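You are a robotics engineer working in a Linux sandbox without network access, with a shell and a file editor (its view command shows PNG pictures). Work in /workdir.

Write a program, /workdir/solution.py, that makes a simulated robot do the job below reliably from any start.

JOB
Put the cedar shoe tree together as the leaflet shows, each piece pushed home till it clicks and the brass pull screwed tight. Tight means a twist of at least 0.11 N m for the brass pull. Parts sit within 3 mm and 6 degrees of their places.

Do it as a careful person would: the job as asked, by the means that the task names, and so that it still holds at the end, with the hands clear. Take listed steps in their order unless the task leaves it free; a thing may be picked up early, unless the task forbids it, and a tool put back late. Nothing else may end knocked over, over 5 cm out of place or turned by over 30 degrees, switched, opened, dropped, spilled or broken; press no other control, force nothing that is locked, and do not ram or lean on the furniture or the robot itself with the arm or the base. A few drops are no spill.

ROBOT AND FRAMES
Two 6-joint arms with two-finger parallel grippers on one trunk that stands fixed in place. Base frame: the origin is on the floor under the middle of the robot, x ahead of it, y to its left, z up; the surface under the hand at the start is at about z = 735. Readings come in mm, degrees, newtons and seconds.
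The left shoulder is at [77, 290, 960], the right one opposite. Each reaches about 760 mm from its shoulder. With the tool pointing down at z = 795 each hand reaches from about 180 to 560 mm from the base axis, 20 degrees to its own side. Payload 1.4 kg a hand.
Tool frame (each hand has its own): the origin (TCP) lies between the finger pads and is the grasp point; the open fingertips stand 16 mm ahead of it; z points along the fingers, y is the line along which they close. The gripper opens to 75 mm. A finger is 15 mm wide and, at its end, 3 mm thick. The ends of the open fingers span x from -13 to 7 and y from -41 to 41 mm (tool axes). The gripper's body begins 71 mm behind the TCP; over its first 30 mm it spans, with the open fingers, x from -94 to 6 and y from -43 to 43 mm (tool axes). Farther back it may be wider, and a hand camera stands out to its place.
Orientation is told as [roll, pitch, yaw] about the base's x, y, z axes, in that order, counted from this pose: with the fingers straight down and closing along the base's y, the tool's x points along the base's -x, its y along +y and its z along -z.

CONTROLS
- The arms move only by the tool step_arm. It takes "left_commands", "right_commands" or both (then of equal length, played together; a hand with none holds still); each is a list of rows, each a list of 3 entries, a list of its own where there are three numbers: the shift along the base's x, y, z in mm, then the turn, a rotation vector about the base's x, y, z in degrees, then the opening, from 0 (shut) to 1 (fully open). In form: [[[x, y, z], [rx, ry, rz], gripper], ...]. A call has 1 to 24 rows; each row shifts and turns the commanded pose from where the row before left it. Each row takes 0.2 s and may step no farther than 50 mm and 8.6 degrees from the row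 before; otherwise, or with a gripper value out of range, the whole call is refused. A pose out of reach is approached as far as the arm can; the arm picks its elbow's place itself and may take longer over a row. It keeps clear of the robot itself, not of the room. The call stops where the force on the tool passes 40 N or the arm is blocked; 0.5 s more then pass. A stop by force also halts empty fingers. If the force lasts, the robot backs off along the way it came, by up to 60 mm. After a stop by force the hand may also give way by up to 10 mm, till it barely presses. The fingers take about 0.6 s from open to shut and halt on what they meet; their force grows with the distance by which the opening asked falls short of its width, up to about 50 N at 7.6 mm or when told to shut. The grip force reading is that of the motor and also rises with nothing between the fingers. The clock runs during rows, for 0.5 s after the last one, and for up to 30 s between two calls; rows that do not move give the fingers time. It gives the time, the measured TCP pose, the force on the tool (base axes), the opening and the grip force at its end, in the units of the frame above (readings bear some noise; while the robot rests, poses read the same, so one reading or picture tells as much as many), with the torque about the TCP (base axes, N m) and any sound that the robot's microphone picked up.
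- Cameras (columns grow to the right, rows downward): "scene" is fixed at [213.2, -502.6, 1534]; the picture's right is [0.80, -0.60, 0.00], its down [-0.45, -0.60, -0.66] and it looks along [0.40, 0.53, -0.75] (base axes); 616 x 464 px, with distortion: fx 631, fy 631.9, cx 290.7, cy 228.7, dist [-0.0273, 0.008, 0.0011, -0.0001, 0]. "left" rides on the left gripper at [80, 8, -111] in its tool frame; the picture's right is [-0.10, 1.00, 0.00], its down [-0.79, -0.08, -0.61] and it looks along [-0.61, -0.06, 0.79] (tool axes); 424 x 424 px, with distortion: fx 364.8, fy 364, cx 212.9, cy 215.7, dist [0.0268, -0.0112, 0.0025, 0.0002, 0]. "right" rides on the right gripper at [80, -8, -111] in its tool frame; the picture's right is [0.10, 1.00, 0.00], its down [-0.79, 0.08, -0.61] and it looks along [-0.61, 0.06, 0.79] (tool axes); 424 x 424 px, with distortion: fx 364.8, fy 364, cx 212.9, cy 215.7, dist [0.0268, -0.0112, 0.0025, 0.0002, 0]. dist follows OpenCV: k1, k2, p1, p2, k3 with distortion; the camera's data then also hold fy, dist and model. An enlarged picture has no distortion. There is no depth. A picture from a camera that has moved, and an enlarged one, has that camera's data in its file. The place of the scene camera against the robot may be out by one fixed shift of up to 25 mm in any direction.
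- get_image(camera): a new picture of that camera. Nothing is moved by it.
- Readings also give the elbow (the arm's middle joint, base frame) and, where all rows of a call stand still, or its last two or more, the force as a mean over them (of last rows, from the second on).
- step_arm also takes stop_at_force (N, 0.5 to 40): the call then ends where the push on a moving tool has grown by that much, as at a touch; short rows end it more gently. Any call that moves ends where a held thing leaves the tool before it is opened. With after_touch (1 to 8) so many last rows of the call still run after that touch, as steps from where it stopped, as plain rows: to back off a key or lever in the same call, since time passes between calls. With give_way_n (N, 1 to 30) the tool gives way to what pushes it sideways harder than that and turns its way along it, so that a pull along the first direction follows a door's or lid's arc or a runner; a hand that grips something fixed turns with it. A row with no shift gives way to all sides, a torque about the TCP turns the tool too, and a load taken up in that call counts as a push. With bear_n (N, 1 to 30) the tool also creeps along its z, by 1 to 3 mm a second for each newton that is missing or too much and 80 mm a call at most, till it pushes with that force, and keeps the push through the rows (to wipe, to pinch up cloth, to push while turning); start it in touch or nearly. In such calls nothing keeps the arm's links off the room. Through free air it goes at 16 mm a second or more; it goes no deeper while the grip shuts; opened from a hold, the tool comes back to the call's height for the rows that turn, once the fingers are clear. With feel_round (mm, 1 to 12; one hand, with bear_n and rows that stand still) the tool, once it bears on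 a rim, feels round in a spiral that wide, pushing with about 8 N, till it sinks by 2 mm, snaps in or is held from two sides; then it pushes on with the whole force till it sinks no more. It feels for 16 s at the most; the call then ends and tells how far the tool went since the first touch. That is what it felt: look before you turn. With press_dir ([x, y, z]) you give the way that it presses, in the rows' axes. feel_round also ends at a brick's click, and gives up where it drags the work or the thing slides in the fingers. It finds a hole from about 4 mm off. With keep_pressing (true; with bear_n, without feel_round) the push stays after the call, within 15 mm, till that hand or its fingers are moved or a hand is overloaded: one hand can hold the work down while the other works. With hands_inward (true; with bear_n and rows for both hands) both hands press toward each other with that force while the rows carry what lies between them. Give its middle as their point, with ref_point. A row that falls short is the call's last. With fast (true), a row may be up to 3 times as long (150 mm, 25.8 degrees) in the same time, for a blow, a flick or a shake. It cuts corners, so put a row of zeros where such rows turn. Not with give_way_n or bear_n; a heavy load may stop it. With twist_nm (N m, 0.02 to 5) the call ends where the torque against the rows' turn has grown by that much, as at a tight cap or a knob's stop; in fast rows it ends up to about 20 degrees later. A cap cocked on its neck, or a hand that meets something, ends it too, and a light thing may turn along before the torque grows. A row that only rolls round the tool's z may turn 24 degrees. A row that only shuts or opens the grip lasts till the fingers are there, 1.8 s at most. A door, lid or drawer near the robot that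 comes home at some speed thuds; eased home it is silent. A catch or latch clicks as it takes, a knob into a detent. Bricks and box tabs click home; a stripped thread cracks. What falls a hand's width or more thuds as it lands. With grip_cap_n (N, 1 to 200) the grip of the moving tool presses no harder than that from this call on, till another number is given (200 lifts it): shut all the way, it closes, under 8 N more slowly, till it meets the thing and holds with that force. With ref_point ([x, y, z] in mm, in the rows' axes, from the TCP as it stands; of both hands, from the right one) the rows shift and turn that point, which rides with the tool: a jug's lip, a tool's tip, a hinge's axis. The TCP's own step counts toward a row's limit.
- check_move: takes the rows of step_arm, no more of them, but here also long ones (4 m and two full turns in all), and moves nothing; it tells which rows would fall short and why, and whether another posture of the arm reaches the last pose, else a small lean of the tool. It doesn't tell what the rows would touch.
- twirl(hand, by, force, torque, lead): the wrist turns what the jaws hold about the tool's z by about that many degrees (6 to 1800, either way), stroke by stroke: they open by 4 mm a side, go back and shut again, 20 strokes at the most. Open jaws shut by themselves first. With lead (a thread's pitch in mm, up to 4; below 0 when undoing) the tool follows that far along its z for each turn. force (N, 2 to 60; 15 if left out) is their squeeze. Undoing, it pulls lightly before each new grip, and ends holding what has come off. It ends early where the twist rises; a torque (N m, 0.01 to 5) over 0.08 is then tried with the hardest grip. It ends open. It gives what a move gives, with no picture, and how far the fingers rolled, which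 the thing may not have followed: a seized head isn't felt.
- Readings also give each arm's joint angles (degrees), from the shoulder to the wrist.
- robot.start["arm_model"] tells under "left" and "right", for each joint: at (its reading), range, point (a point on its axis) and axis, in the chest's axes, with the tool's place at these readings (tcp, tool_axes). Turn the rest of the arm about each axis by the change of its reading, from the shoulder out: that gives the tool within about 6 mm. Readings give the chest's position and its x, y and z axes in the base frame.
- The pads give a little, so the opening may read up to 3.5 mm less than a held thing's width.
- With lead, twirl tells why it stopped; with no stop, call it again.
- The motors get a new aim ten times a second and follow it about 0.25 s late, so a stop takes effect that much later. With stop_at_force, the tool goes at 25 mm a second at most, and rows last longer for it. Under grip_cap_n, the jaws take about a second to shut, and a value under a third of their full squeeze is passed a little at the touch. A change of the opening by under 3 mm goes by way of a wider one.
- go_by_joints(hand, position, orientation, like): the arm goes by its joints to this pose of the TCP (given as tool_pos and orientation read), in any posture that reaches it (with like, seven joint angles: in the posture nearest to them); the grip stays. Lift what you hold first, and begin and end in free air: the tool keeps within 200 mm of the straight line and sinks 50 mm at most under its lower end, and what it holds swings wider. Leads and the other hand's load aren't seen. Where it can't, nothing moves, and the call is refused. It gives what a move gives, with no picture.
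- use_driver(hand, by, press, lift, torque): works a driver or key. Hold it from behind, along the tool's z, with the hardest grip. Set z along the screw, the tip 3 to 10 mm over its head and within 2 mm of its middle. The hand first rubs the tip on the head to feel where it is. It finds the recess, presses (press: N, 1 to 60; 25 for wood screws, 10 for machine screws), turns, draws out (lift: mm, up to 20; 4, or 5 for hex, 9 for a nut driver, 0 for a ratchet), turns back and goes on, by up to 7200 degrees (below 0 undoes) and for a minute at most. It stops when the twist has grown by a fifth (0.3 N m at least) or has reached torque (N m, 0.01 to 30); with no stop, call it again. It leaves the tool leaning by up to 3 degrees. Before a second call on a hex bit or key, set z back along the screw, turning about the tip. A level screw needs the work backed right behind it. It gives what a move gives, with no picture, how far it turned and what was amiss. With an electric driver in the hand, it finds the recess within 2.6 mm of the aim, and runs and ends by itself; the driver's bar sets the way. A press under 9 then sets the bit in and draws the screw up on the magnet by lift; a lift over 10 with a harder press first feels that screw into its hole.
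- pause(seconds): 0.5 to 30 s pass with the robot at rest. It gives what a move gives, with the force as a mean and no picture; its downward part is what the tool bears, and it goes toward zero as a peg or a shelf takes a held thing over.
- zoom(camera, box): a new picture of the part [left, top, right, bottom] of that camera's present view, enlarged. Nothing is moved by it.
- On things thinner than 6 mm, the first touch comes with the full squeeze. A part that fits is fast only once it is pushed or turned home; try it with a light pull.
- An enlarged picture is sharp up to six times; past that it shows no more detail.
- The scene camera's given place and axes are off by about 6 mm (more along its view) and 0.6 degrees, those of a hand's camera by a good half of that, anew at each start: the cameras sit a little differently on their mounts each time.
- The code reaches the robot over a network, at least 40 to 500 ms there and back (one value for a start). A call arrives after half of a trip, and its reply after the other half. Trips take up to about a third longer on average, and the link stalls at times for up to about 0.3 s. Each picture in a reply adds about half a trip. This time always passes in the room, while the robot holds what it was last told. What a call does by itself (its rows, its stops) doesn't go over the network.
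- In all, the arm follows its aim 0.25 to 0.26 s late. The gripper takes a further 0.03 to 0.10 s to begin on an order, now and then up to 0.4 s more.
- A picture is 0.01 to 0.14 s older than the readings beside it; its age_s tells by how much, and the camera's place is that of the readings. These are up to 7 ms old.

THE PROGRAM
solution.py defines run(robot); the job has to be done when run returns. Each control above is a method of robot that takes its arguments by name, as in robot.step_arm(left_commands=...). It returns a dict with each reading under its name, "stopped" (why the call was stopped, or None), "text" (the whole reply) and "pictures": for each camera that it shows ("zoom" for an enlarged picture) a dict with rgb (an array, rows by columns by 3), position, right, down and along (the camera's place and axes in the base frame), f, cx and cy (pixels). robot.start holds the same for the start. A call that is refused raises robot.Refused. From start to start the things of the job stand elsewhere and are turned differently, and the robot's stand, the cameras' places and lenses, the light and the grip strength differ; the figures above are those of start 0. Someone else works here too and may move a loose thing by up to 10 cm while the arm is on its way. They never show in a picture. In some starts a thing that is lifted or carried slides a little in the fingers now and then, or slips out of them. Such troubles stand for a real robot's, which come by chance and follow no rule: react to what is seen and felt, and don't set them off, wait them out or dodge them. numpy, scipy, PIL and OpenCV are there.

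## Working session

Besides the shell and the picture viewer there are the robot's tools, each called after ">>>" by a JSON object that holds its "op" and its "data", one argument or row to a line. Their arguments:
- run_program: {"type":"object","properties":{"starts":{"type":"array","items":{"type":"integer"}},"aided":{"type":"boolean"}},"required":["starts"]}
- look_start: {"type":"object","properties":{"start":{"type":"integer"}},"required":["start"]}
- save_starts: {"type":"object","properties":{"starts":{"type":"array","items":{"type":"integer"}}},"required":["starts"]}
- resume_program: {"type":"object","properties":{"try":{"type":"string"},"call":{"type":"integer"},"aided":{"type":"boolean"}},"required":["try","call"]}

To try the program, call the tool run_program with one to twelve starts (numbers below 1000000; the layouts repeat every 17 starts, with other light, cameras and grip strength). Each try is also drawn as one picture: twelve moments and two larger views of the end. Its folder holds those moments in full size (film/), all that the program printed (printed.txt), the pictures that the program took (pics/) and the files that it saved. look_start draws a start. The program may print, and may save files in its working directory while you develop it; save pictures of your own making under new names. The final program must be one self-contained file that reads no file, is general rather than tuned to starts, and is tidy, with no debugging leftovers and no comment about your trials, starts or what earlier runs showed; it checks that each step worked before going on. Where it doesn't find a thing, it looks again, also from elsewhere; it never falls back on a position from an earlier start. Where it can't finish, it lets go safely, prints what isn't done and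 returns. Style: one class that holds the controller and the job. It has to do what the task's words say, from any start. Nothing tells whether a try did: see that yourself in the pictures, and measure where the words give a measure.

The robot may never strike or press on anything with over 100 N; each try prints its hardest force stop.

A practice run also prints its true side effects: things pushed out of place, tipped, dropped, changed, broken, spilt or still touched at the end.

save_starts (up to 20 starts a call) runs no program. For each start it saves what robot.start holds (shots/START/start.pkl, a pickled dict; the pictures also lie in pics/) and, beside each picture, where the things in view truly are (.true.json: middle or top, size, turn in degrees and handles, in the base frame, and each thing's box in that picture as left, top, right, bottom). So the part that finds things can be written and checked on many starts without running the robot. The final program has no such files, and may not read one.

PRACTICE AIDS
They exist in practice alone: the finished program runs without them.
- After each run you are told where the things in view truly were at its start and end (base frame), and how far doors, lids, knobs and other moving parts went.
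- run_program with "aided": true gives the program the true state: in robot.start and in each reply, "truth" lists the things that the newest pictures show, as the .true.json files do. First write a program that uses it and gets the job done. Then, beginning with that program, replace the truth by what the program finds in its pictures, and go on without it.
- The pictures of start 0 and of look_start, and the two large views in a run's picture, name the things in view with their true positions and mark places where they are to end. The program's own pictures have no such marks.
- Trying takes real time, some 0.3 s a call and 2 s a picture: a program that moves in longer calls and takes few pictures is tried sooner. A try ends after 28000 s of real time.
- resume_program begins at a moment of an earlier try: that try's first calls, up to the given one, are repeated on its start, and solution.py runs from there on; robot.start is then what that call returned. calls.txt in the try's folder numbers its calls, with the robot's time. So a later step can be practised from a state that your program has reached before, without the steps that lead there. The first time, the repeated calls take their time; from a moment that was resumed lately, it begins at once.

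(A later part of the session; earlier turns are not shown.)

```bash
cd /workdir && cat src/04_move.py
```

```text
    def look(self, arm, *wanted):
        """Takes a picture and follows all parts in it. True if the wanted ones are seen."""
        view = self.picture(arm)
        if not arm.calibrated and arm.gap > FULL_GAP - 2:
            arm.calibrated = bool(self.track(view, None, view.grippers[arm.name][:4]))
        for thing in sorted(self.things, key=lambda thing: thing.holder is not arm):
            needed, known = among(thing, wanted), thing.pose is not None
            seen = known and self.track(view, thing, thing.pieces, needed)
            from_behind = known and inverse(self.seen_from(view, thing))[0, 3] < -60
            if not seen and thing.holes and from_behind:
                seen = self.track(view, thing, thing.holes, needed) or seen
            if not seen and (needed or (seen is False and known and not thing.holder)):
                seen = self.detect(view, thing) or seen
            if seen and among(thing, self.tubes) and thing.pose[2, 3] > TABLE + 10:
                self.beds[thing.name] = apply(thing.pose, BED)
            thing.seen = seen
        if self.camera(view)[2, 3] > TABLE + 280:
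            self.map_table(view)
        return all(thing.seen for thing in wanted)

    def map_table(self, view):
        """Notes which spots of the table this picture shows, and which of them are bare."""
        points = apply(inverse(self.camera(view)), CELLS)
        pixels = project(view, points)
        shown = ((pixels > 2) & (pixels < view.size - 3)).all(1)
        known = [solid(part, pose, 8.0) for part, pose in self.solids(view)]
        shown[shown] = ~covered(points[shown], None, known)
        self.surveyed |= shown
        self.bare |= shown & shows(view.bare, pixels)

    def see(self, arm, *wanted, dimly=()):
        """Makes sure, with a second picture if need be, that these things are in sight; of those
        that may show only dimly, that they have not gone."""
        for _ in range(2):
            self.look(arm, *wanted, *dimly)
            missing = [thing for thing in wanted if not thing.seen]
            missing += [thing for thing in dimly if thing.seen is False]
            if not missing:
                return
        raise Trouble(f"the {missing[0].name} is not where it should be")

    # ---- Moving

    def drive(self, arm, path, **options):
        """Sends an arm through commanded poses. Gives the reason if it was stopped."""
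        rows = []
        for pose in path:
            start, step = arm.command, stride(arm.command, pose)
            count = 1 + int(max(np.linalg.norm(step[:3]) / 49, np.linalg.norm(step[3:]) / 8.4))
            for share in np.arange(1, count + 1) / count:
                step = stride(arm.command, between(start, pose, share))
                shift, turn = step[:3].round(1), step[3:].round(2)
                rows.append([shift.tolist(), turn.tolist(), arm.opening])
                spot = arm.command[:3, 3] + shift
                arm.command = frame(turn=turn) @ arm.command
                arm.command[:3, 3] = spot
        for first in range(0, len(rows), 24):
            commands = {arm.name + "_commands": rows[first:first + 24]}
            try:
                reply = self.sense(self.robot.step_arm(**commands, **options))
            except self.robot.Refused as refusal:
                arm.command, arm.astray = arm.read, True
                raise Trouble(f"a move was refused ({refusal})") from refusal
            for hand in self.arms if reply["stopped"] else []:
                hand.command, hand.astray = hand.read, True
            for thing in self.things:
                if thing.holder and thing.holder.gap < 0.4 * thing.grip.width:
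                    self.forget(thing)
                    raise Trouble(f"the {thing.name} has slipped out of the fingers")
            if "out of reach" in reply["text"]:
                arm.command, arm.astray = arm.read, True
            if reply["stopped"] or "out of reach" in reply["text"]:
                return reply["stopped"]
        return None

    def settle(self, arm):
        """Waits till an arm has stopped swinging."""
        for _ in range(5):
            before = arm.read
            self.drive(arm, [arm.command])
            if np.linalg.norm(stride(before, arm.read)) < 1.0:
                break

    def commands(self, arm, poses, loads=None):
        """Commands that take the tool through true poses, allowing for friction and for loads."""
        q, path = arm.q + arm.offsets, []
        for index, pose in enumerate(poses):
            before, (q, miss) = q, joints_for(arm, pose, q)
            if miss > 40:
                raise Trouble(f"the {arm.name} arm cannot go that way")
            arm.way = np.clip((q - before) / 0.04, -1, 1)
            arm.aim = q - arm.offsets + arm.sag + FRICTION * arm.way
            if loads is not None:
                force, point = loads[index]
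                wrench = np.r_[np.degrees(force), np.cross(point - pose[:3, 3], force)] / 1000
                arm.aim = arm.aim + np.degrees(forward(arm, q)[1].T @ wrench / STIFFNESS)
            count = 1 + int(np.abs(q - before)[:3].max() / 9)
            path += [forward(arm, arm.aim - (q - before) * left / count)[0]
                     for left in reversed(range(count))]
        return path

    def glide(self, arm, *goals, speed):
        """Moves through true poses, wherever that ends; speed is in mm a row."""
        stretched = joints_for(arm, goals[-1], arm.q)[0][2] < STRETCHED
        path = self.commands(arm, paced(self.tool(arm), goals, speed / (1 + stretched)))
        if stretched:
            # Spread over the time of one swing, the last step does not set the arm swinging.
            before = ([arm.command] + path)[-2]
            path[-1:] = [between(before, path[-1], share) for share in np.linspace(0.2, 1, 5)]
        stopped = self.drive(arm, path + path[-1:] * 2)
        if stopped and "left the tool" not in stopped:
            raise Trouble(f"the {arm.name} arm was stopped ({stopped})")

    def move(self, arm, *goals, speed=40.0, corrections=0, may_touch=False):
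        """Moves through free air, learning by how much the arm sags. After a stop or a wide miss
        (astray), the pose that the robot aims at is taken anew from where the arm has ended up."""
        for count in range(corrections + 3):
            self.glide(arm, *goals, speed=speed)
            if apart(self.tool(arm), goals[-1]) > 5:
                self.settle(arm)
            misses = [apart(self.tool(arm), goal) for goal in goals]
            wide, lag = misses[-1] > 6, arm.aim - arm.q - FRICTION * arm.way
            if wide and may_touch and not arm.astray:
                break
            if arm.astray or wide or np.abs(lag).max() > 3:
                arm.sag, arm.astray = arm.sag / 2, False
                arm.command = forward(arm, arm.q + arm.sag + FRICTION * arm.way)[0]
            else:
                arm.sag = arm.sag + 0.5 * np.abs(arm.way) * (lag - arm.sag)
            there = misses[-1] < 1 and np.linalg.norm(stride(self.tool(arm), goals[-1])[3:]) < 0.5
            if there or (count >= corrections and not wide) or (goals[1:] and min(misses) > 30):
                break
            goals = goals[1 + np.argmin(misses):] or goals[-1:]
        if misses[-1] > (10 if may_touch else 16):
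            raise Trouble(f"the {arm.name} hand fell {misses[-1]:.0f} mm short of its goal")

    def travel(self, arm, goal, height=100.0):
        """Moves to a pose with the tool this high over the table, turning as the wrist allows."""
        start, level = self.tool(arm), TABLE + height
        step = stride(start, goal)
        if np.linalg.norm(step[:2]) < 25 and np.abs(step[3:]).max() < 30:
            return self.move(arm, goal)
        first, last = [shifted(end, (0, 0, max(0.0, level - end[2, 3]))) for end in (start, goal)]
        return self.move(arm, *self.arc(arm, first, last), goal)

    def arc(self, arm, first, last):
        """Poses within reach along the line from one to another, turned as the joints turn them."""
        q_first = joints_for(arm, first, arm.q, LEEWAY - 3.0)[0]
        q_last = self.posture(arm, last, LEEWAY - 3.0)[0]
        route = []
        for share in np.linspace(0, 1, 2 + int(np.abs(q_last - q_first).max() / 30)):
            q = q_first + share * (q_last - q_first)
            pose = forward(arm, q)[0]
            pose[:3, 3] = between(first, last, share)[:3, 3]
            route.append(attainable(arm, pose, q))
        return route

    def set_gap(self, arm, gap, rows=1, **options):
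        arm.opening = float(np.clip(gap / FULL_GAP, 0, 1))
        self.drive(arm, [arm.command] * rows, **options)

    def posture(self, arm, pose, margin=0.0):
        """The joint angles for a pose, with the elbow up, and by how much they miss it."""
        toward = pose[:2, 3] - arm.points[0, :2]
        bearing = np.degrees(np.arctan2(toward[1], toward[0]))
        roll = (heading(pose @ DOWN) - bearing + 180) % 360 - 180
        signs = np.sign([arm.axes[0, 2], -arm.axes[5] @ arm.zero_pose[:3, 2]])
        seed = np.array([signs[0] * bearing, 40, 110, 30, 90, signs[1] * np.clip(roll, -100, 100)])
        return joints_for(arm, pose, seed, margin)

    def reachable(self, arm, pose, points=(), spare=0.0):
        """Whether the arm reaches a pose with the hand clear of the room and of these points."""
        for part in self.hand:
            x, _, z = apply(pose, part.points).T
            planes = solid(part, pose, 3.0)[1]
            if (z < np.where(x < SHELF[0], SHELF[1], TABLE + 3)).any():
                return False
            if pose[0, 2] < -0.3 and (x - LEAFLET[1] * (z - TABLE)).max() > LEAFLET[0]:
                return False
            if len(points) and (points @ planes[:, :3].T + planes[:, 3]).max(1).min() < 0:
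                return False
        return self.posture(arm, pose, LEEWAY + spare + np.outer(arm.offsets, (1, -1)))[1] < 0.5
```

```bash
cd /workdir && cat src/05_job.py
```

```text
    # ---- Finding and handling parts

    def lookout(self, arm, spot, height=340.0):
        """A pose from which the arm's camera sees a spot on the table above the fingertips."""
        toward = np.subtract(spot, arm.points[0, :2])
        bearing = np.degrees(np.arctan2(toward[1], toward[0]))
        back = max(np.linalg.norm(toward) - 190, 60)
        lean = np.degrees(np.arctan2(back, height)) - 24
        over = frame((*spot, TABLE + height), (0, 0, bearing))
        return over @ frame((-back, 0, 0), (0, -lean, 0)) @ DOWN @ frame((-80, 0, 111))

    def park(self, arm):
        goal = hand_pose((285, np.sign(arm.points[0, 1]) * 390, TABLE + 190), 0, 5)
        if np.linalg.norm(stride(self.tool(arm), goal)) > 30:
            self.travel(arm, goal, height=170)

    def survey(self, wanted, strict=True):
        """Looks over the table, from one place after another, till these things are found."""
        lost = [thing.last for thing in wanted if thing.pose is None and thing.last is not None]
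        for name, spot in [("left" if y > 0 else "right", (x, y)) for x, y in lost] + LOOKOUTS:
            arm, other = self.arms if name == "left" else self.arms[::-1]
            found = all(thing.pose is not None for thing in wanted)
            if (found and arm.calibrated) or any(thing.holder is arm for thing in self.things):
                continue
            if abs(other.read[1, 3]) < 200:
                self.park(other)
            arm.opening = 1.0
            if self.reachable(arm, self.lookout(arm, spot), spare=-5.0):
                self.travel(arm, self.lookout(arm, spot), height=170)
                self.look(arm, *wanted)
        for thing in wanted:
            if strict and thing.pose is None:
                raise Trouble(f"the {thing.name} is not to be found")

    def plan_grasp(self, arm, thing, grip, lying=None):
        """The reachable grasp nearest to the wanted one, or None: a turn of the thing's frame,
        the tool's pose in the thing's frame, and that pose squared up in the turned frame."""
        lying, points = self.where(thing) if lying is None else lying, self.obstacles(thing)
        options = [(abs(lean - grip.leans[0]) + 1.5 * abs(roll) + abs(yaw - grip.yaws[0])
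                    + abs(turn - grip.turns[0]) / 12, lean, roll, yaw, turn)
                   for lean, yaw, turn in product(grip.leans, grip.yaws, grip.turns)
                   for roll in range(-grip.roll, grip.roll + 1, 4)]
        tip, best = (*grip.tip[:2], max(grip.tip[2], TABLE + 1 - lying[2, 3])), None
        for cost, lean, roll, yaw, turn in sorted(options):
            if best and cost >= best.cost:
                break
            turn, grasp = frame(turn=(0, 0, turn)), hand_pose(tip, yaw, lean, roll)
            if self.approachable(arm, lying @ turn @ grasp, points):
                cost += 0.7 * max(0.0, STRETCHED - self.posture(arm, lying @ turn @ grasp)[0][2])
                if not best or cost < best.cost:
                    best = Record(cost=cost, turn=turn, pose=turn @ grasp,
                                  square=hand_pose(tip, grip.yaws[0], lean))
        return best

    def approachable(self, arm, pose, points, spare=0.0):
        return all(self.reachable(arm, end, points, spare) for end in (pose, pose @ frame(HOVER)))

    def close_in(self, arm, thing, grip):
        """Finds a thing and brings the open fingers round it, following it if it is moved."""
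        vertical = self.where(thing)[2, :3]
        for _ in range(5):
            if thing.pose is None:
                self.survey([thing])
            if self.where(thing)[2, :3] @ vertical < 0.85:
                raise Trouble(f"the {thing.name} does not lie as it did")
            other = self.left if arm is self.right else self.right
            if not any(part.holder is other for part in self.things):
                self.park(other)
            grasp, planned = self.plan_grasp(arm, thing, grip), self.where(thing)
            if grasp is None:
                self.forget(thing)
                raise Trouble(f"the {thing.name} is out of reach")
            arm.opening = 1.0
            for back in HOVER, (0, 0, -grip.clearance):
                self.travel(arm, self.where(thing) @ grasp.pose @ frame(back))
                if not self.look(arm, thing):
                    self.forget(thing)
                    break
                moved = twist(planned, self.where(thing))
                if (np.linalg.norm(moved[:3]) > 30 or np.linalg.norm(moved[3:]) > 10
                        or not self.reachable(arm, self.where(thing) @ grasp.pose, spare=-3.0)):
                    break
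            else:
                arm.opening = grip.gap / FULL_GAP
                goal = self.where(thing) @ grasp.pose
                self.move(arm, goal @ frame((0, 0, 5 - grip.clearance)))
                self.move(arm, goal, speed=15, corrections=2, may_touch=True)
                return grasp
        raise Trouble(f"the {thing.name} could not be kept in sight")

    def pick(self, arm, thing, grip=None):
        """Grips a thing and sees how it sits in the fingers."""
        grip = grip or thing.grip
        grasp = self.close_in(arm, thing, grip)
        lying = self.where(thing)
        thing.origin = lying @ grasp.turn
        self.set_gap(arm, 0, grip_cap_n=grip.force)
        miss = twist(thing.origin @ grasp.square, self.tool(arm))
        # The fingers square up a round thing; a block may stay as askew as it lay.
        skews = [0, 0] if thing.spin else [0, 0.5, 1]
        for skew in skews if abs(arm.gap - grip.width) < 5 else []:
            thing.holder = arm
            thing.pose = inverse(nudged(grasp.square, miss * [1, 0, 1, skew, 1, skew]))
            self.doubt(thing, 1.0, 1.5, afresh=True)
            if self.look(arm, thing):
                return
        self.lay(thing, lying, 10.0, 10.0)
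        self.withdraw(arm, grip.gap)
        raise Trouble(f"the {thing.name} could not be gripped")

    def bring(self, thing, pose, **options):
        """Moves a held thing through free air, straight to a pose."""
        self.move(thing.holder, pose @ inverse(thing.pose), **options)

    def ease(self, thing, pose, speed):
        """Moves a held thing toward a pose, where it may touch something."""
        self.glide(thing.holder, pose @ inverse(thing.pose), speed=speed)

    def safe_level(self, thing, route):
        """The height at which a held thing and the hand pass over all along these poses."""
        bodies = [np.vstack([part.points for part in thing.pieces])]
        bodies += [apply(inverse(thing.pose), part.points) for part in self.hand]
        points, level = self.obstacles(thing), TABLE
        for pose in paced(route[0], route[1:], 15):
            flat = inverse(frame(pose[:3, 3], (0, 0, heading(pose))))
            spots = apply(flat, points)[:, :2]
            for body in bodies:
                corners = apply(flat @ pose, body)
                low, high = corners.min(0), corners.max(0)
                under = ((spots > low[:2] - (10, 20)) & (spots < high[:2] + (10, 20))).all(1)
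                level = max(level, points[under, 2].max(initial=TABLE - 13) + 25 - low[2])
        return level

    def carry(self, thing, pose):
        """Carries a held thing to above a pose, as low as the way allows and keeping to the
        robot's side of the table; then sees whether it has slid in the fingers."""
        start = self.where(thing)
        corner = between(start, pose, 0.5)
        if pose[0, 3] < start[0, 3]:
            corner[:2, 3] = pose[0, 3], start[1, 3]
        route = start, corner, pose
        level = max(self.safe_level(thing, route), start[2, 3], pose[2, 3] + 10)
        route = [shifted(stop, (0, 0, level - stop[2, 3])) @ inverse(thing.pose) for stop in route]
        self.move(thing.holder, *route, speed=30)
        self.see(thing.holder, thing)

    def put_down(self, thing, pose):
        arm = thing.holder
        self.carry(thing, pose)
        self.bring(thing, shifted(pose, (0, 0, 10)), speed=20)
        self.see(arm, thing)
        self.ease(thing, shifted(pose, (0, 0, -2)), speed=5)
        self.lay(thing, self.where(thing))
        self.withdraw(arm, arm.gap + 16)
        self.see(arm, thing)

    def withdraw(self, arm, gap):
        """Opens the fingers, draws them back along their length and opens them wide."""
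        self.set_gap(arm, gap, rows=2)
        self.move(arm, attainable(arm, self.tool(arm) @ frame((0, 0, -60)), arm.q), speed=15)
        arm.opening = 1.0
        self.move(arm, attainable(arm, self.tool(arm) @ frame((25, 0, -35)), arm.q))

    # ---- Room to work

    def obstacles(self, *apart_from):
        """Points on all that is known to stand on the table."""
        points = list(self.beds.values()) + [np.full((1, 3), 1e4)]
        for thing in self.things:
            if thing.pose is not None and not thing.holder and not among(thing, apart_from):
                for part in thing.pieces:
                    middle = part.points.mean(0)
                    points += [apply(thing.pose, middle + (part.points[::2] - middle) * share)
                               for share in (1.0, 0.6, 0.2)]
        return np.vstack(points)

    def clutter(self):
        """Spots of the table that have never been seen bare, though nothing known is there."""
        spots = CELLS[self.surveyed & ~self.bare]
        return spots[KDTree(self.obstacles()[:, :2]).query(spots[:, :2])[0] > 16]

    def find_site(self, thing, areas, best, swings, suits):
        """The place nearest to the best x, y and heading that has these areas free and suits."""
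        points, clutter, sites = self.obstacles(thing), self.clutter(), []
        for x, y, swing in product(range(256, NEAR, 8), range(-280, 181, 20), swings):
            site = on_table(x, y, best[2] + swing)
            free = room(site, areas, points).min()
            cost = 0.2 * abs(x - best[0]) + 0.06 * abs(y - best[1]) + 12 * abs(swing) / max(swings)
            if free > 10:
                cost += np.clip(40 - room(site, areas, clutter), 0, 40).sum() / 4
                sites.append((cost - min(free, 25), site))
        sites.sort(key=lambda entry: entry[0])
        return next((site for cost, site in sites if cost < sites[0][0] + 70 and suits(site)), None)

    def within_reach(self, works, points, spare, site):
        return all(self.reachable(getattr(self, name), site @ hand_pose(*pose), points, spare)
                   for work in works for name, *pose in work.poses)

    def stage(self, part, work):
        """Moves the toe, if need be, to a place for this work; best to one for all that follows."""
        toe, points = self.where(self.toe), self.obstacles(self.toe, part)
        if (toe[0, 3] < NEAR and room(toe, work.areas, points).min() > 0
                and (room(toe, work.areas, self.clutter()) < 10).sum() < 6
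                and self.within_reach([work], points, 0.0, toe)):
            return
        self.pick(self.right, self.toe)
        for works in [work, REAR_WORK], [work]:
            site = self.find_site(self.toe, [area for each in works for area in each.areas],
                                  (325, -80, -90), (0, -8, 8, -16, 16),
                                  partial(self.within_reach, works, points, 3.0))
            if site is not None:
                return self.put_down(self.toe, site)
        raise Trouble("there is no room to work")

    def relay(self, arm, thing, grip, tilt):
        """Lays a thing down at this tilt where it can be taken further; False if out of reach."""
        grasp, points = self.plan_grasp(arm, thing, grip), self.obstacles(thing)
        if not grasp:
            return False
        rest = rest_of(thing, thing.pose)
        laid = resting(thing.pieces, side=rest.side, tilt=tilt).pose
        after = rest_of(thing, on_table(0, 0, 0) @ laid)
        corners = apply(laid, thing.pieces[0].points)
        area = np.c_[corners.min(0) - 28, corners.max(0) + 28][:2].ravel()
        best = 400, 20, heading(thing.pose @ grasp.turn @ inverse(rest.pose))

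        def suits(taker, spare, ways, site):
            lying = settled(thing, site @ laid)
            takes = (frame(turn=(0, 0, turn)) @ hand_pose(way.tip, way.yaws[0], way.leans[0])
                     for way in ways for turn in way.turns)
            return self.approachable(arm, site @ laid @ grasp.square, points, 2.0) and any(
                self.approachable(taker, lying @ take, points, spare) for take in takes)

        sequels = [(self.left, 0.0, [thing.grip])]
        if after.tilt:
            sequels = [(arm, 5.0, [relay_grip(thing, after, *way) for way in TIPPING])]
        if after is not rest:
            sequels.append((arm, 5.0, [relay_grip(thing, after, *way) for way in SHIFTING]))
        for sequel in sequels:
            site = self.find_site(thing, [area], best, range(-120, 121, 30),
                                  partial(suits, *sequel))
            if site is not None:
                self.pick(arm, thing, grip)
                self.put_down(thing, site @ laid)
                return True
        return False

    def ready(self, thing):
        """Sees to it that a thing stands where the left hand can take it."""
        for _ in range(6):
            rest = rest_of(thing, thing.pose)
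            if not rest.tilt and self.plan_grasp(self.left, thing, thing.grip):
                return
            ways = [(way, rest.tilt - TIPPED_BY) for way in TIPPING if rest.tilt]
            ways += [(way, rest.tilt) for way in SHIFTING]
            if not any(self.relay(arm, thing, relay_grip(thing, rest, *way), tilt)
                       for way, tilt in ways for arm in self.arms[::-1]):
                break
        self.forget(thing)
        raise Trouble(f"the {thing.name} cannot be stood up within reach")
```

```bash
cd /workdir && cat src/06_steps.py
```

```text
    # ---- The job

    def misfit(self, thing, seat):
        """How far a thing is from its seat in the toe's frame."""
        return twist(self.where(self.toe) @ frame(seat), self.where(thing))

    def seat_pose(self, seat, offset=(0, 0, 0)):
        return self.where(self.toe) @ frame(np.add(seat, offset))

    def attach(self, thing, seat):
        """Notes that a thing has become part of the toe."""
        self.toe.pieces = self.toe.pieces + [placed(part, frame(seat)) for part in thing.pieces]
        self.things = [other for other in self.things if other is not thing]

    def wing_on_pins(self, out):
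        miss = self.misfit(self.wing, WING_SEAT)
        return abs(miss[0]) < 3 and -out < miss[1] < 3 and abs(miss[5]) < 5

    def offer_wing(self):
        """Stands the wing just before the tips of its pins."""
        arm, toe, wing = self.right, self.toe, self.wing
        self.pick(arm, wing)
        self.carry(wing, self.seat_pose(WING_SEAT, (0, -28, 0)))
        for offset in (0, -25, 12), (0, -16.5, 2.5):
            before = self.where(toe)
            self.bring(wing, self.seat_pose(WING_SEAT, offset), speed=12, corrections=2)
            self.see(arm, wing, dimly=[toe])
            if np.linalg.norm(twist(before, self.where(toe))) > 15:
                raise Trouble("the toe block has been moved")
        self.bring(wing, self.seat_pose(WING_SEAT, (0, -16.5, 1.5)), speed=8, corrections=3)
        self.ease(wing, self.seat_pose(WING_SEAT, (0, -16.5, -1)), speed=8)
        self.lay(wing, self.where(wing))
        self.set_gap(arm, arm.gap + 6, rows=3)
        self.move(arm, shifted(self.tool(arm), (0, 0, 55)), speed=12)
        self.inspect_wing()

    def inspect_wing(self):
        """Looks at toe and wing from above, where both show in full."""
        self.doubt(self.toe, 2.0, 2.0)
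        self.doubt(self.wing, 2.0, 2.0)
        self.right.opening = 1.0
        self.move(self.right, self.where(self.toe) @ hand_pose((55, -15, 87), 180, 20))
        self.see(self.right, self.toe, self.wing)

    def slide_wing(self):
        """Slides the wing onto its pins with the side of the shut fingers."""
        arm = self.right
        arm.opening = 0.0

        def beside(y, z):
            return self.where(self.toe) @ hand_pose((42, y, z), 180, 20)

        self.move(arm, beside(-66, 55), beside(-66, 5), speed=12, corrections=1)
        for y in -51, -45, -42:
            self.glide(arm, beside(y, 5), speed=2)
            finger = apply(inverse(self.where(self.wing)) @ self.tool(arm), (0, 0, 16))[1]
            self.wing.pose = self.wing.pose @ frame((0, max(0.0, finger + 45), 0))
            self.doubt(self.wing, 3.0, 2.0)
            self.doubt(self.toe, 2.0, 2.0)
            self.look(arm, self.wing, self.toe)
            if self.wing_on_pins(3):
                break
        self.move(arm, beside(-54, 5), beside(-54, 60), speed=15)
        self.inspect_wing()

    def squeeze_wing(self):
        """Squeezes toe and wing together, as far forward as the fingers go round them."""
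        arm = self.right
        self.close_in(arm, self.toe, PAIR_GRIP)
        start, forward_axis = self.tool(arm), self.where(self.toe)[:3, 0]
        for ahead, force in (4, 15), (4, 40), (7, 40), (9, 60):
            if self.clicks == self.fitted:
                self.set_gap(arm, FULL_GAP)
                self.glide(arm, shifted(start, forward_axis * ahead), speed=3)
                self.set_gap(arm, 0, rows=3, grip_cap_n=force)
        self.withdraw(arm, FULL_GAP)
        self.inspect_wing()

    def fit_wing(self):
        if not self.wing_on_pins(7):
            self.stage(self.wing, WING_WORK)
            self.offer_wing()
            if not self.wing_on_pins(24):
                raise Trouble("the side wing does not face its pins")
            self.slide_wing()
            if not self.wing_on_pins(7):
                raise Trouble("the side wing does not go onto its pins")
        self.squeeze_wing()
        if not (self.clicks > self.fitted and self.wing_on_pins(3)):
            raise Trouble("the side wing does not click")
        self.attach(self.wing, WING_SEAT)
        self.toe.grip = PAIR_GRIP

    def steady(self, grip):
        """Sets the right hand's fingertips on the toe and holds it down on the table."""
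        before = self.where(self.toe)
        self.close_in(self.right, self.toe, grip)
        if np.linalg.norm(twist(before, self.where(self.toe))) > 30:
            raise Trouble("the toe block has been moved")
        self.bear_down(8.0)
        self.check_hold()

    def check_hold(self):
        if apply(self.tool(self.right), (0, 0, 16))[2] < TABLE + 13:
            self.doubt(self.toe, 8.0, 8.0)
            raise Trouble("the right hand has slid off the toe block")

    def bear_down(self, drop=0.0):
        """Presses on the toe with the right hand; any stop of either arm ends this."""
        arm, goal = self.right, shifted(self.tool(self.right), (0, 0, -drop))
        loads = [(self.where(self.toe)[:3, :3] @ [-0.12, 0, -1] * force, apply(goal, (0, 0, 12)))
                 for force in (0, 1, 4, 8, 13, 13, 13)]
        self.drive(arm, self.commands(arm, [goal] * len(loads), loads))
        self.doubt(self.toe, 1.5, 1.0)

    def let_toe_go(self):
        self.move(self.right, shifted(self.tool(self.right), (0, 0, 45)), speed=15)
        self.doubt(self.toe, 1.5, 1.0)
        self.park(self.right)

    def thrust(self, thing, seat, ahead, force):
        """Moves a held thing on along its line and pushes. Gives how far it has yet to go."""
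        arm = thing.holder
        goal = self.seat_pose(seat, (self.misfit(thing, seat)[0] + ahead, 0, 0.3))
        load = goal[:3, 0] * force, apply(goal, thing.middle * [0, 1, 1])
        aim = self.commands(arm, [goal @ inverse(thing.pose)], [load])[-1]
        if self.drive(arm, [between(arm.command, aim, 0.5)] + [aim] * 3):
            self.bear_down()
        return -self.misfit(thing, seat)[0]

    def push_home(self, thing, seat):
        """Pushes harder wherever the thing sticks. True once it has clicked in its seat."""
        force, clicks, short = 0.0, self.clicks, -self.misfit(thing, seat)[0]
        while self.clicks == clicks and short > -8 and force < (5 if short > 12 else 9.5):
            before, short = short, self.thrust(thing, seat, 4.0, force)
            if self.clicks == clicks and before - short < 1.5:
                force += 1.5
        if self.clicks > clicks:
            short = self.thrust(thing, seat, 0.0, min(force + 3, 8))
        self.thrust(thing, seat, 0.0, 0.0)
        return self.clicks > clicks and short < 8

    def fit_from_behind(self, thing, seat):
        """Pushes a tube or the heel home while the other hand holds the toe."""
        arm, toe, ready = self.left, self.toe, (-SOCKET - 45, 0, 0)
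        self.stage(thing, REAR_WORK)
        self.ready(thing)
        self.pick(arm, thing)
        if thing is not self.heel:
            # A tube hides the toe from behind, so the toe is first seen from above.
            self.carry(thing, self.seat_pose(seat, (20, 0, 70 - seat[2])))
            self.see(arm, toe)
        self.carry(thing, self.seat_pose(seat, ready))
        self.steady(STEADY_GRIP)
        for across, up in SEARCH[:1] + SEARCH[:7]:
            aim = np.add(seat, (0, across, up))
            self.bring(thing, self.seat_pose(aim, (-SOCKET - 28, 0, 1)), speed=15, corrections=1)
            self.see(arm, thing, dimly=[toe])
            self.bring(thing, self.seat_pose(aim, (-SOCKET - 6, 0, 0.5)), speed=12, corrections=2)
            self.see(arm, thing)
            if self.push_home(thing, aim):
                self.attach(thing, seat)
                toe.holes = toe.holes[1:]
                self.withdraw(arm, arm.gap + 16)
                self.let_toe_go()
                return
            self.ease(thing, self.seat_pose(aim, (-SOCKET - 10, 0, 0.5)), speed=4)
            self.doubt(toe, 3.0, 2.0)
        raise Trouble(f"the {thing.name} does not go home")

    def over_stud(self, height, yaw):
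        """A pose on the stud's axis, this high above the heel."""
        return frame(self.seat_pose(PULL_SEAT, (0, 0, height))[:3, 3], (0, 0, yaw))

    def pull_height(self):
        """Sees how high the pull, standing free on the stud, is above the heel."""
        arm, pull = self.left, self.pull
        pull.holder, pull.pose = None, self.over_stud(3, 0)
        self.doubt(pull, 3.0, 0.0, afresh=True)
        self.doubt(self.toe, 1.0, 1.0)
        self.see(arm, self.toe, pull)
        middle = apply(pull.pose, pull.middle)
        ray = middle - self.camera(Record(arm=arm))[:3, 3]
        off_axis = middle[:2] - self.over_stud(0, 0)[:2, 3]
        if np.linalg.norm(off_axis) > 10 or pull.pose[2, 3] < TABLE + 40:
            raise Trouble("the brass pull is not on its stud")
        height = pull.pose[2, 3] - self.over_stud(0, 0)[2, 3]
        return height - ray[2] * (off_axis @ ray[:2]) / (ray[:2] @ ray[:2])

    def swing(self, first, last, height, press=0.0, **options):
        """Turns the left hand about the stud, its fingertips this high above the heel."""
        arm = self.left
        yaws = np.linspace(first, last, 2 + int(abs(last - first) / 8))[1:]
        poses = [self.over_stud(height, yaw) @ hand_pose((0, 0, 0), 0) for yaw in yaws]
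        loads = [(np.array([0, 0, -press * (2 < count < len(poses))]), pose[:3, 3])
                 for count, pose in enumerate(poses, 1)]
        path = self.commands(arm, poses, loads)
        stopped = self.drive(arm, path + path[-1:] * 2, **options)
        if stopped:
            self.bear_down()
        return stopped

    def start_pull(self, first, last):
        """Sets the pull on the stud and gives it its first turn."""
        arm, pull = self.left, self.pull
        self.pick(arm, pull)
        self.carry(pull, self.over_stud(12, first))
        self.steady(LASTING_GRIP)
        self.bring(pull, self.over_stud(26, first), speed=10, corrections=1)
        self.see(arm, pull, self.toe)
        for across, along in SEARCH:
            aim = frame((along, across, 0))
            self.bring(pull, self.over_stud(17, first) @ aim, speed=10, corrections=1)
            self.see(arm, pull, self.toe)
            self.bring(pull, self.over_stud(14.5, first) @ aim, speed=5, corrections=3)
            self.ease(pull, self.over_stud(3, first) @ aim, speed=2)
            self.see(arm, pull, self.toe)
            miss = self.misfit(pull, PULL_SEAT)
            if miss[2] < 9 and np.hypot(*miss[:2]) < 6:
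                tips = apply(self.tool(arm), (0, 0, 16))[2] - self.over_stud(0, 0)[2, 3]
                self.swing(first, last, tips, press=2.0)
                return
            self.ease(pull, shifted(self.where(pull), (0, 0, 17 - miss[2])), speed=5)
        raise Trouble("the brass pull does not go onto its stud")

    def tighten(self, first):
        """Turns the pull on in small steps. True once the twist shows that it is tight."""
        arm, twists = self.left, [0.0]
        for yaw in np.arange(first, first - 45, -3.0):
            self.swing(yaw, yaw - 3, 9)
            self.check_hold()
            twists.append(arm.twist)
            if min(twists[-2:]) > TIGHT:
                return True
        return np.mean(twists[-4:]) > 0.8 * TIGHT

    def screw_pull(self, first, last):
        """Turns the pull down, stroke by stroke, till it is tight."""
        arm, seated = self.left, False
        for _ in range(45):
            self.set_gap(arm, 35)
            self.swing(heading(self.tool(arm) @ DOWN), first, 9)
            self.check_hold()
            press = 1.5 * (self.pull_height() > 4)
            self.move(arm, self.over_stud(9, first) @ hand_pose((0, 0, 0), 0), may_touch=True)
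            self.set_gap(arm, 0, grip_cap_n=45 if seated else 20)
            if seated and self.tighten(first):
                return
            seated = not seated and self.swing(first, last, 9, press, twist_nm=0.1)
        raise Trouble("the brass pull does not come tight")

    def fit_pull(self):
        arm, pull = self.left, self.pull
        started = pull.pose[2, 3] > TABLE + 40
        if not started:
            self.stage(pull, REAR_WORK)
            self.ready(pull)
        upright = hand_pose((0, 0, 0), 0)
        yaws = [yaw for yaw in range(-120, 51, 10)
                if self.reachable(arm, self.over_stud(9, yaw) @ upright, spare=-3.0)]
        if len(yaws) < 5:
            raise Trouble("the stud is out of reach")
        if started:
            self.steady(LASTING_GRIP)
            self.set_gap(arm, 46)
            self.travel(arm, self.over_stud(45, max(yaws)) @ upright)
            self.pull_height()
            self.move(arm, self.over_stud(9, max(yaws)) @ upright, speed=15, may_touch=True)
        else:
            self.start_pull(max(yaws), min(yaws))
        self.screw_pull(max(yaws), min(yaws))
        self.withdraw(arm, 40)
        if self.pull_height() > 3:
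            raise Trouble("the brass pull is tight but not down")
        self.attach(pull, PULL_SEAT)
        self.let_toe_go()

    # ---- Mishaps, and the job as a whole

    def free_hand(self, arm):
        """Puts what a hand holds back where it was, and takes the hand out of the way."""
        for thing in self.things:
            if thing.holder is arm:
                try:
                    self.see(arm, thing)
                    self.put_down(thing, thing.origin)
                except Trouble:
                    self.lower_blindly(thing)
        if self.tool(arm)[2, 3] < TABLE + 85:
            self.withdraw(arm, arm.gap + 10)
        self.park(arm)

    def lower_blindly(self, thing):
        """Brings whatever may still be in the fingers down to the table, and forgets the thing."""
        arm = thing.holder
        if arm and arm.gap > thing.grip.width - 6:
            depth = max(self.where(thing)[2, 3] - TABLE, 0.0)
            self.drive(arm, [shifted(arm.command, (0, 0, -depth))], stop_at_force=12)
        self.forget(thing)

    def recover(self):
        """Frees both hands after a mishap; what was not seen has to be found anew."""
        for arm in self.arms[::-1]:
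            for _ in range(2):
                try:
                    self.free_hand(arm)
                    break
                except Trouble as trouble:
                    print(f"Trouble with the {arm.name} hand: {trouble}.")
            joints = arm.slot + np.arange(6)
            self.cov[joints, joints] += 0.25
        for thing in self.things:
            if thing.seen is False:
                self.forget(thing)

    def attempt(self, part, step):
        """Tries a step till its part is fitted."""
        self.fitted = self.clicks
        for _ in range(8):
            try:
                self.survey([self.toe, part])
                step()
            except Trouble as trouble:
                print(f"Trouble with the {part.name}: {trouble}.")
                self.recover()
            if not among(part, self.things):
                return True
        return False

    def run(self):
        steps = [(self.wing, self.fit_wing)]
        steps += [(tube, partial(self.fit_from_behind, tube, seat))
                  for tube, seat in zip(self.tubes, TUBE_SEATS)]
        steps += [(self.heel, partial(self.fit_from_behind, self.heel, HEEL_SEAT)),
                  (self.pull, self.fit_pull)]
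        self.survey(self.things, strict=False)
        while steps and self.attempt(*steps[0]):
            steps.pop(0)
        self.recover()
        if steps:
            print("Not fitted:", ", ".join(part.name for part, _ in steps) + ".")
        else:
            print("The shoe tree is put together.")


def run(robot):
    ShoeTreeJob(robot).run()
```

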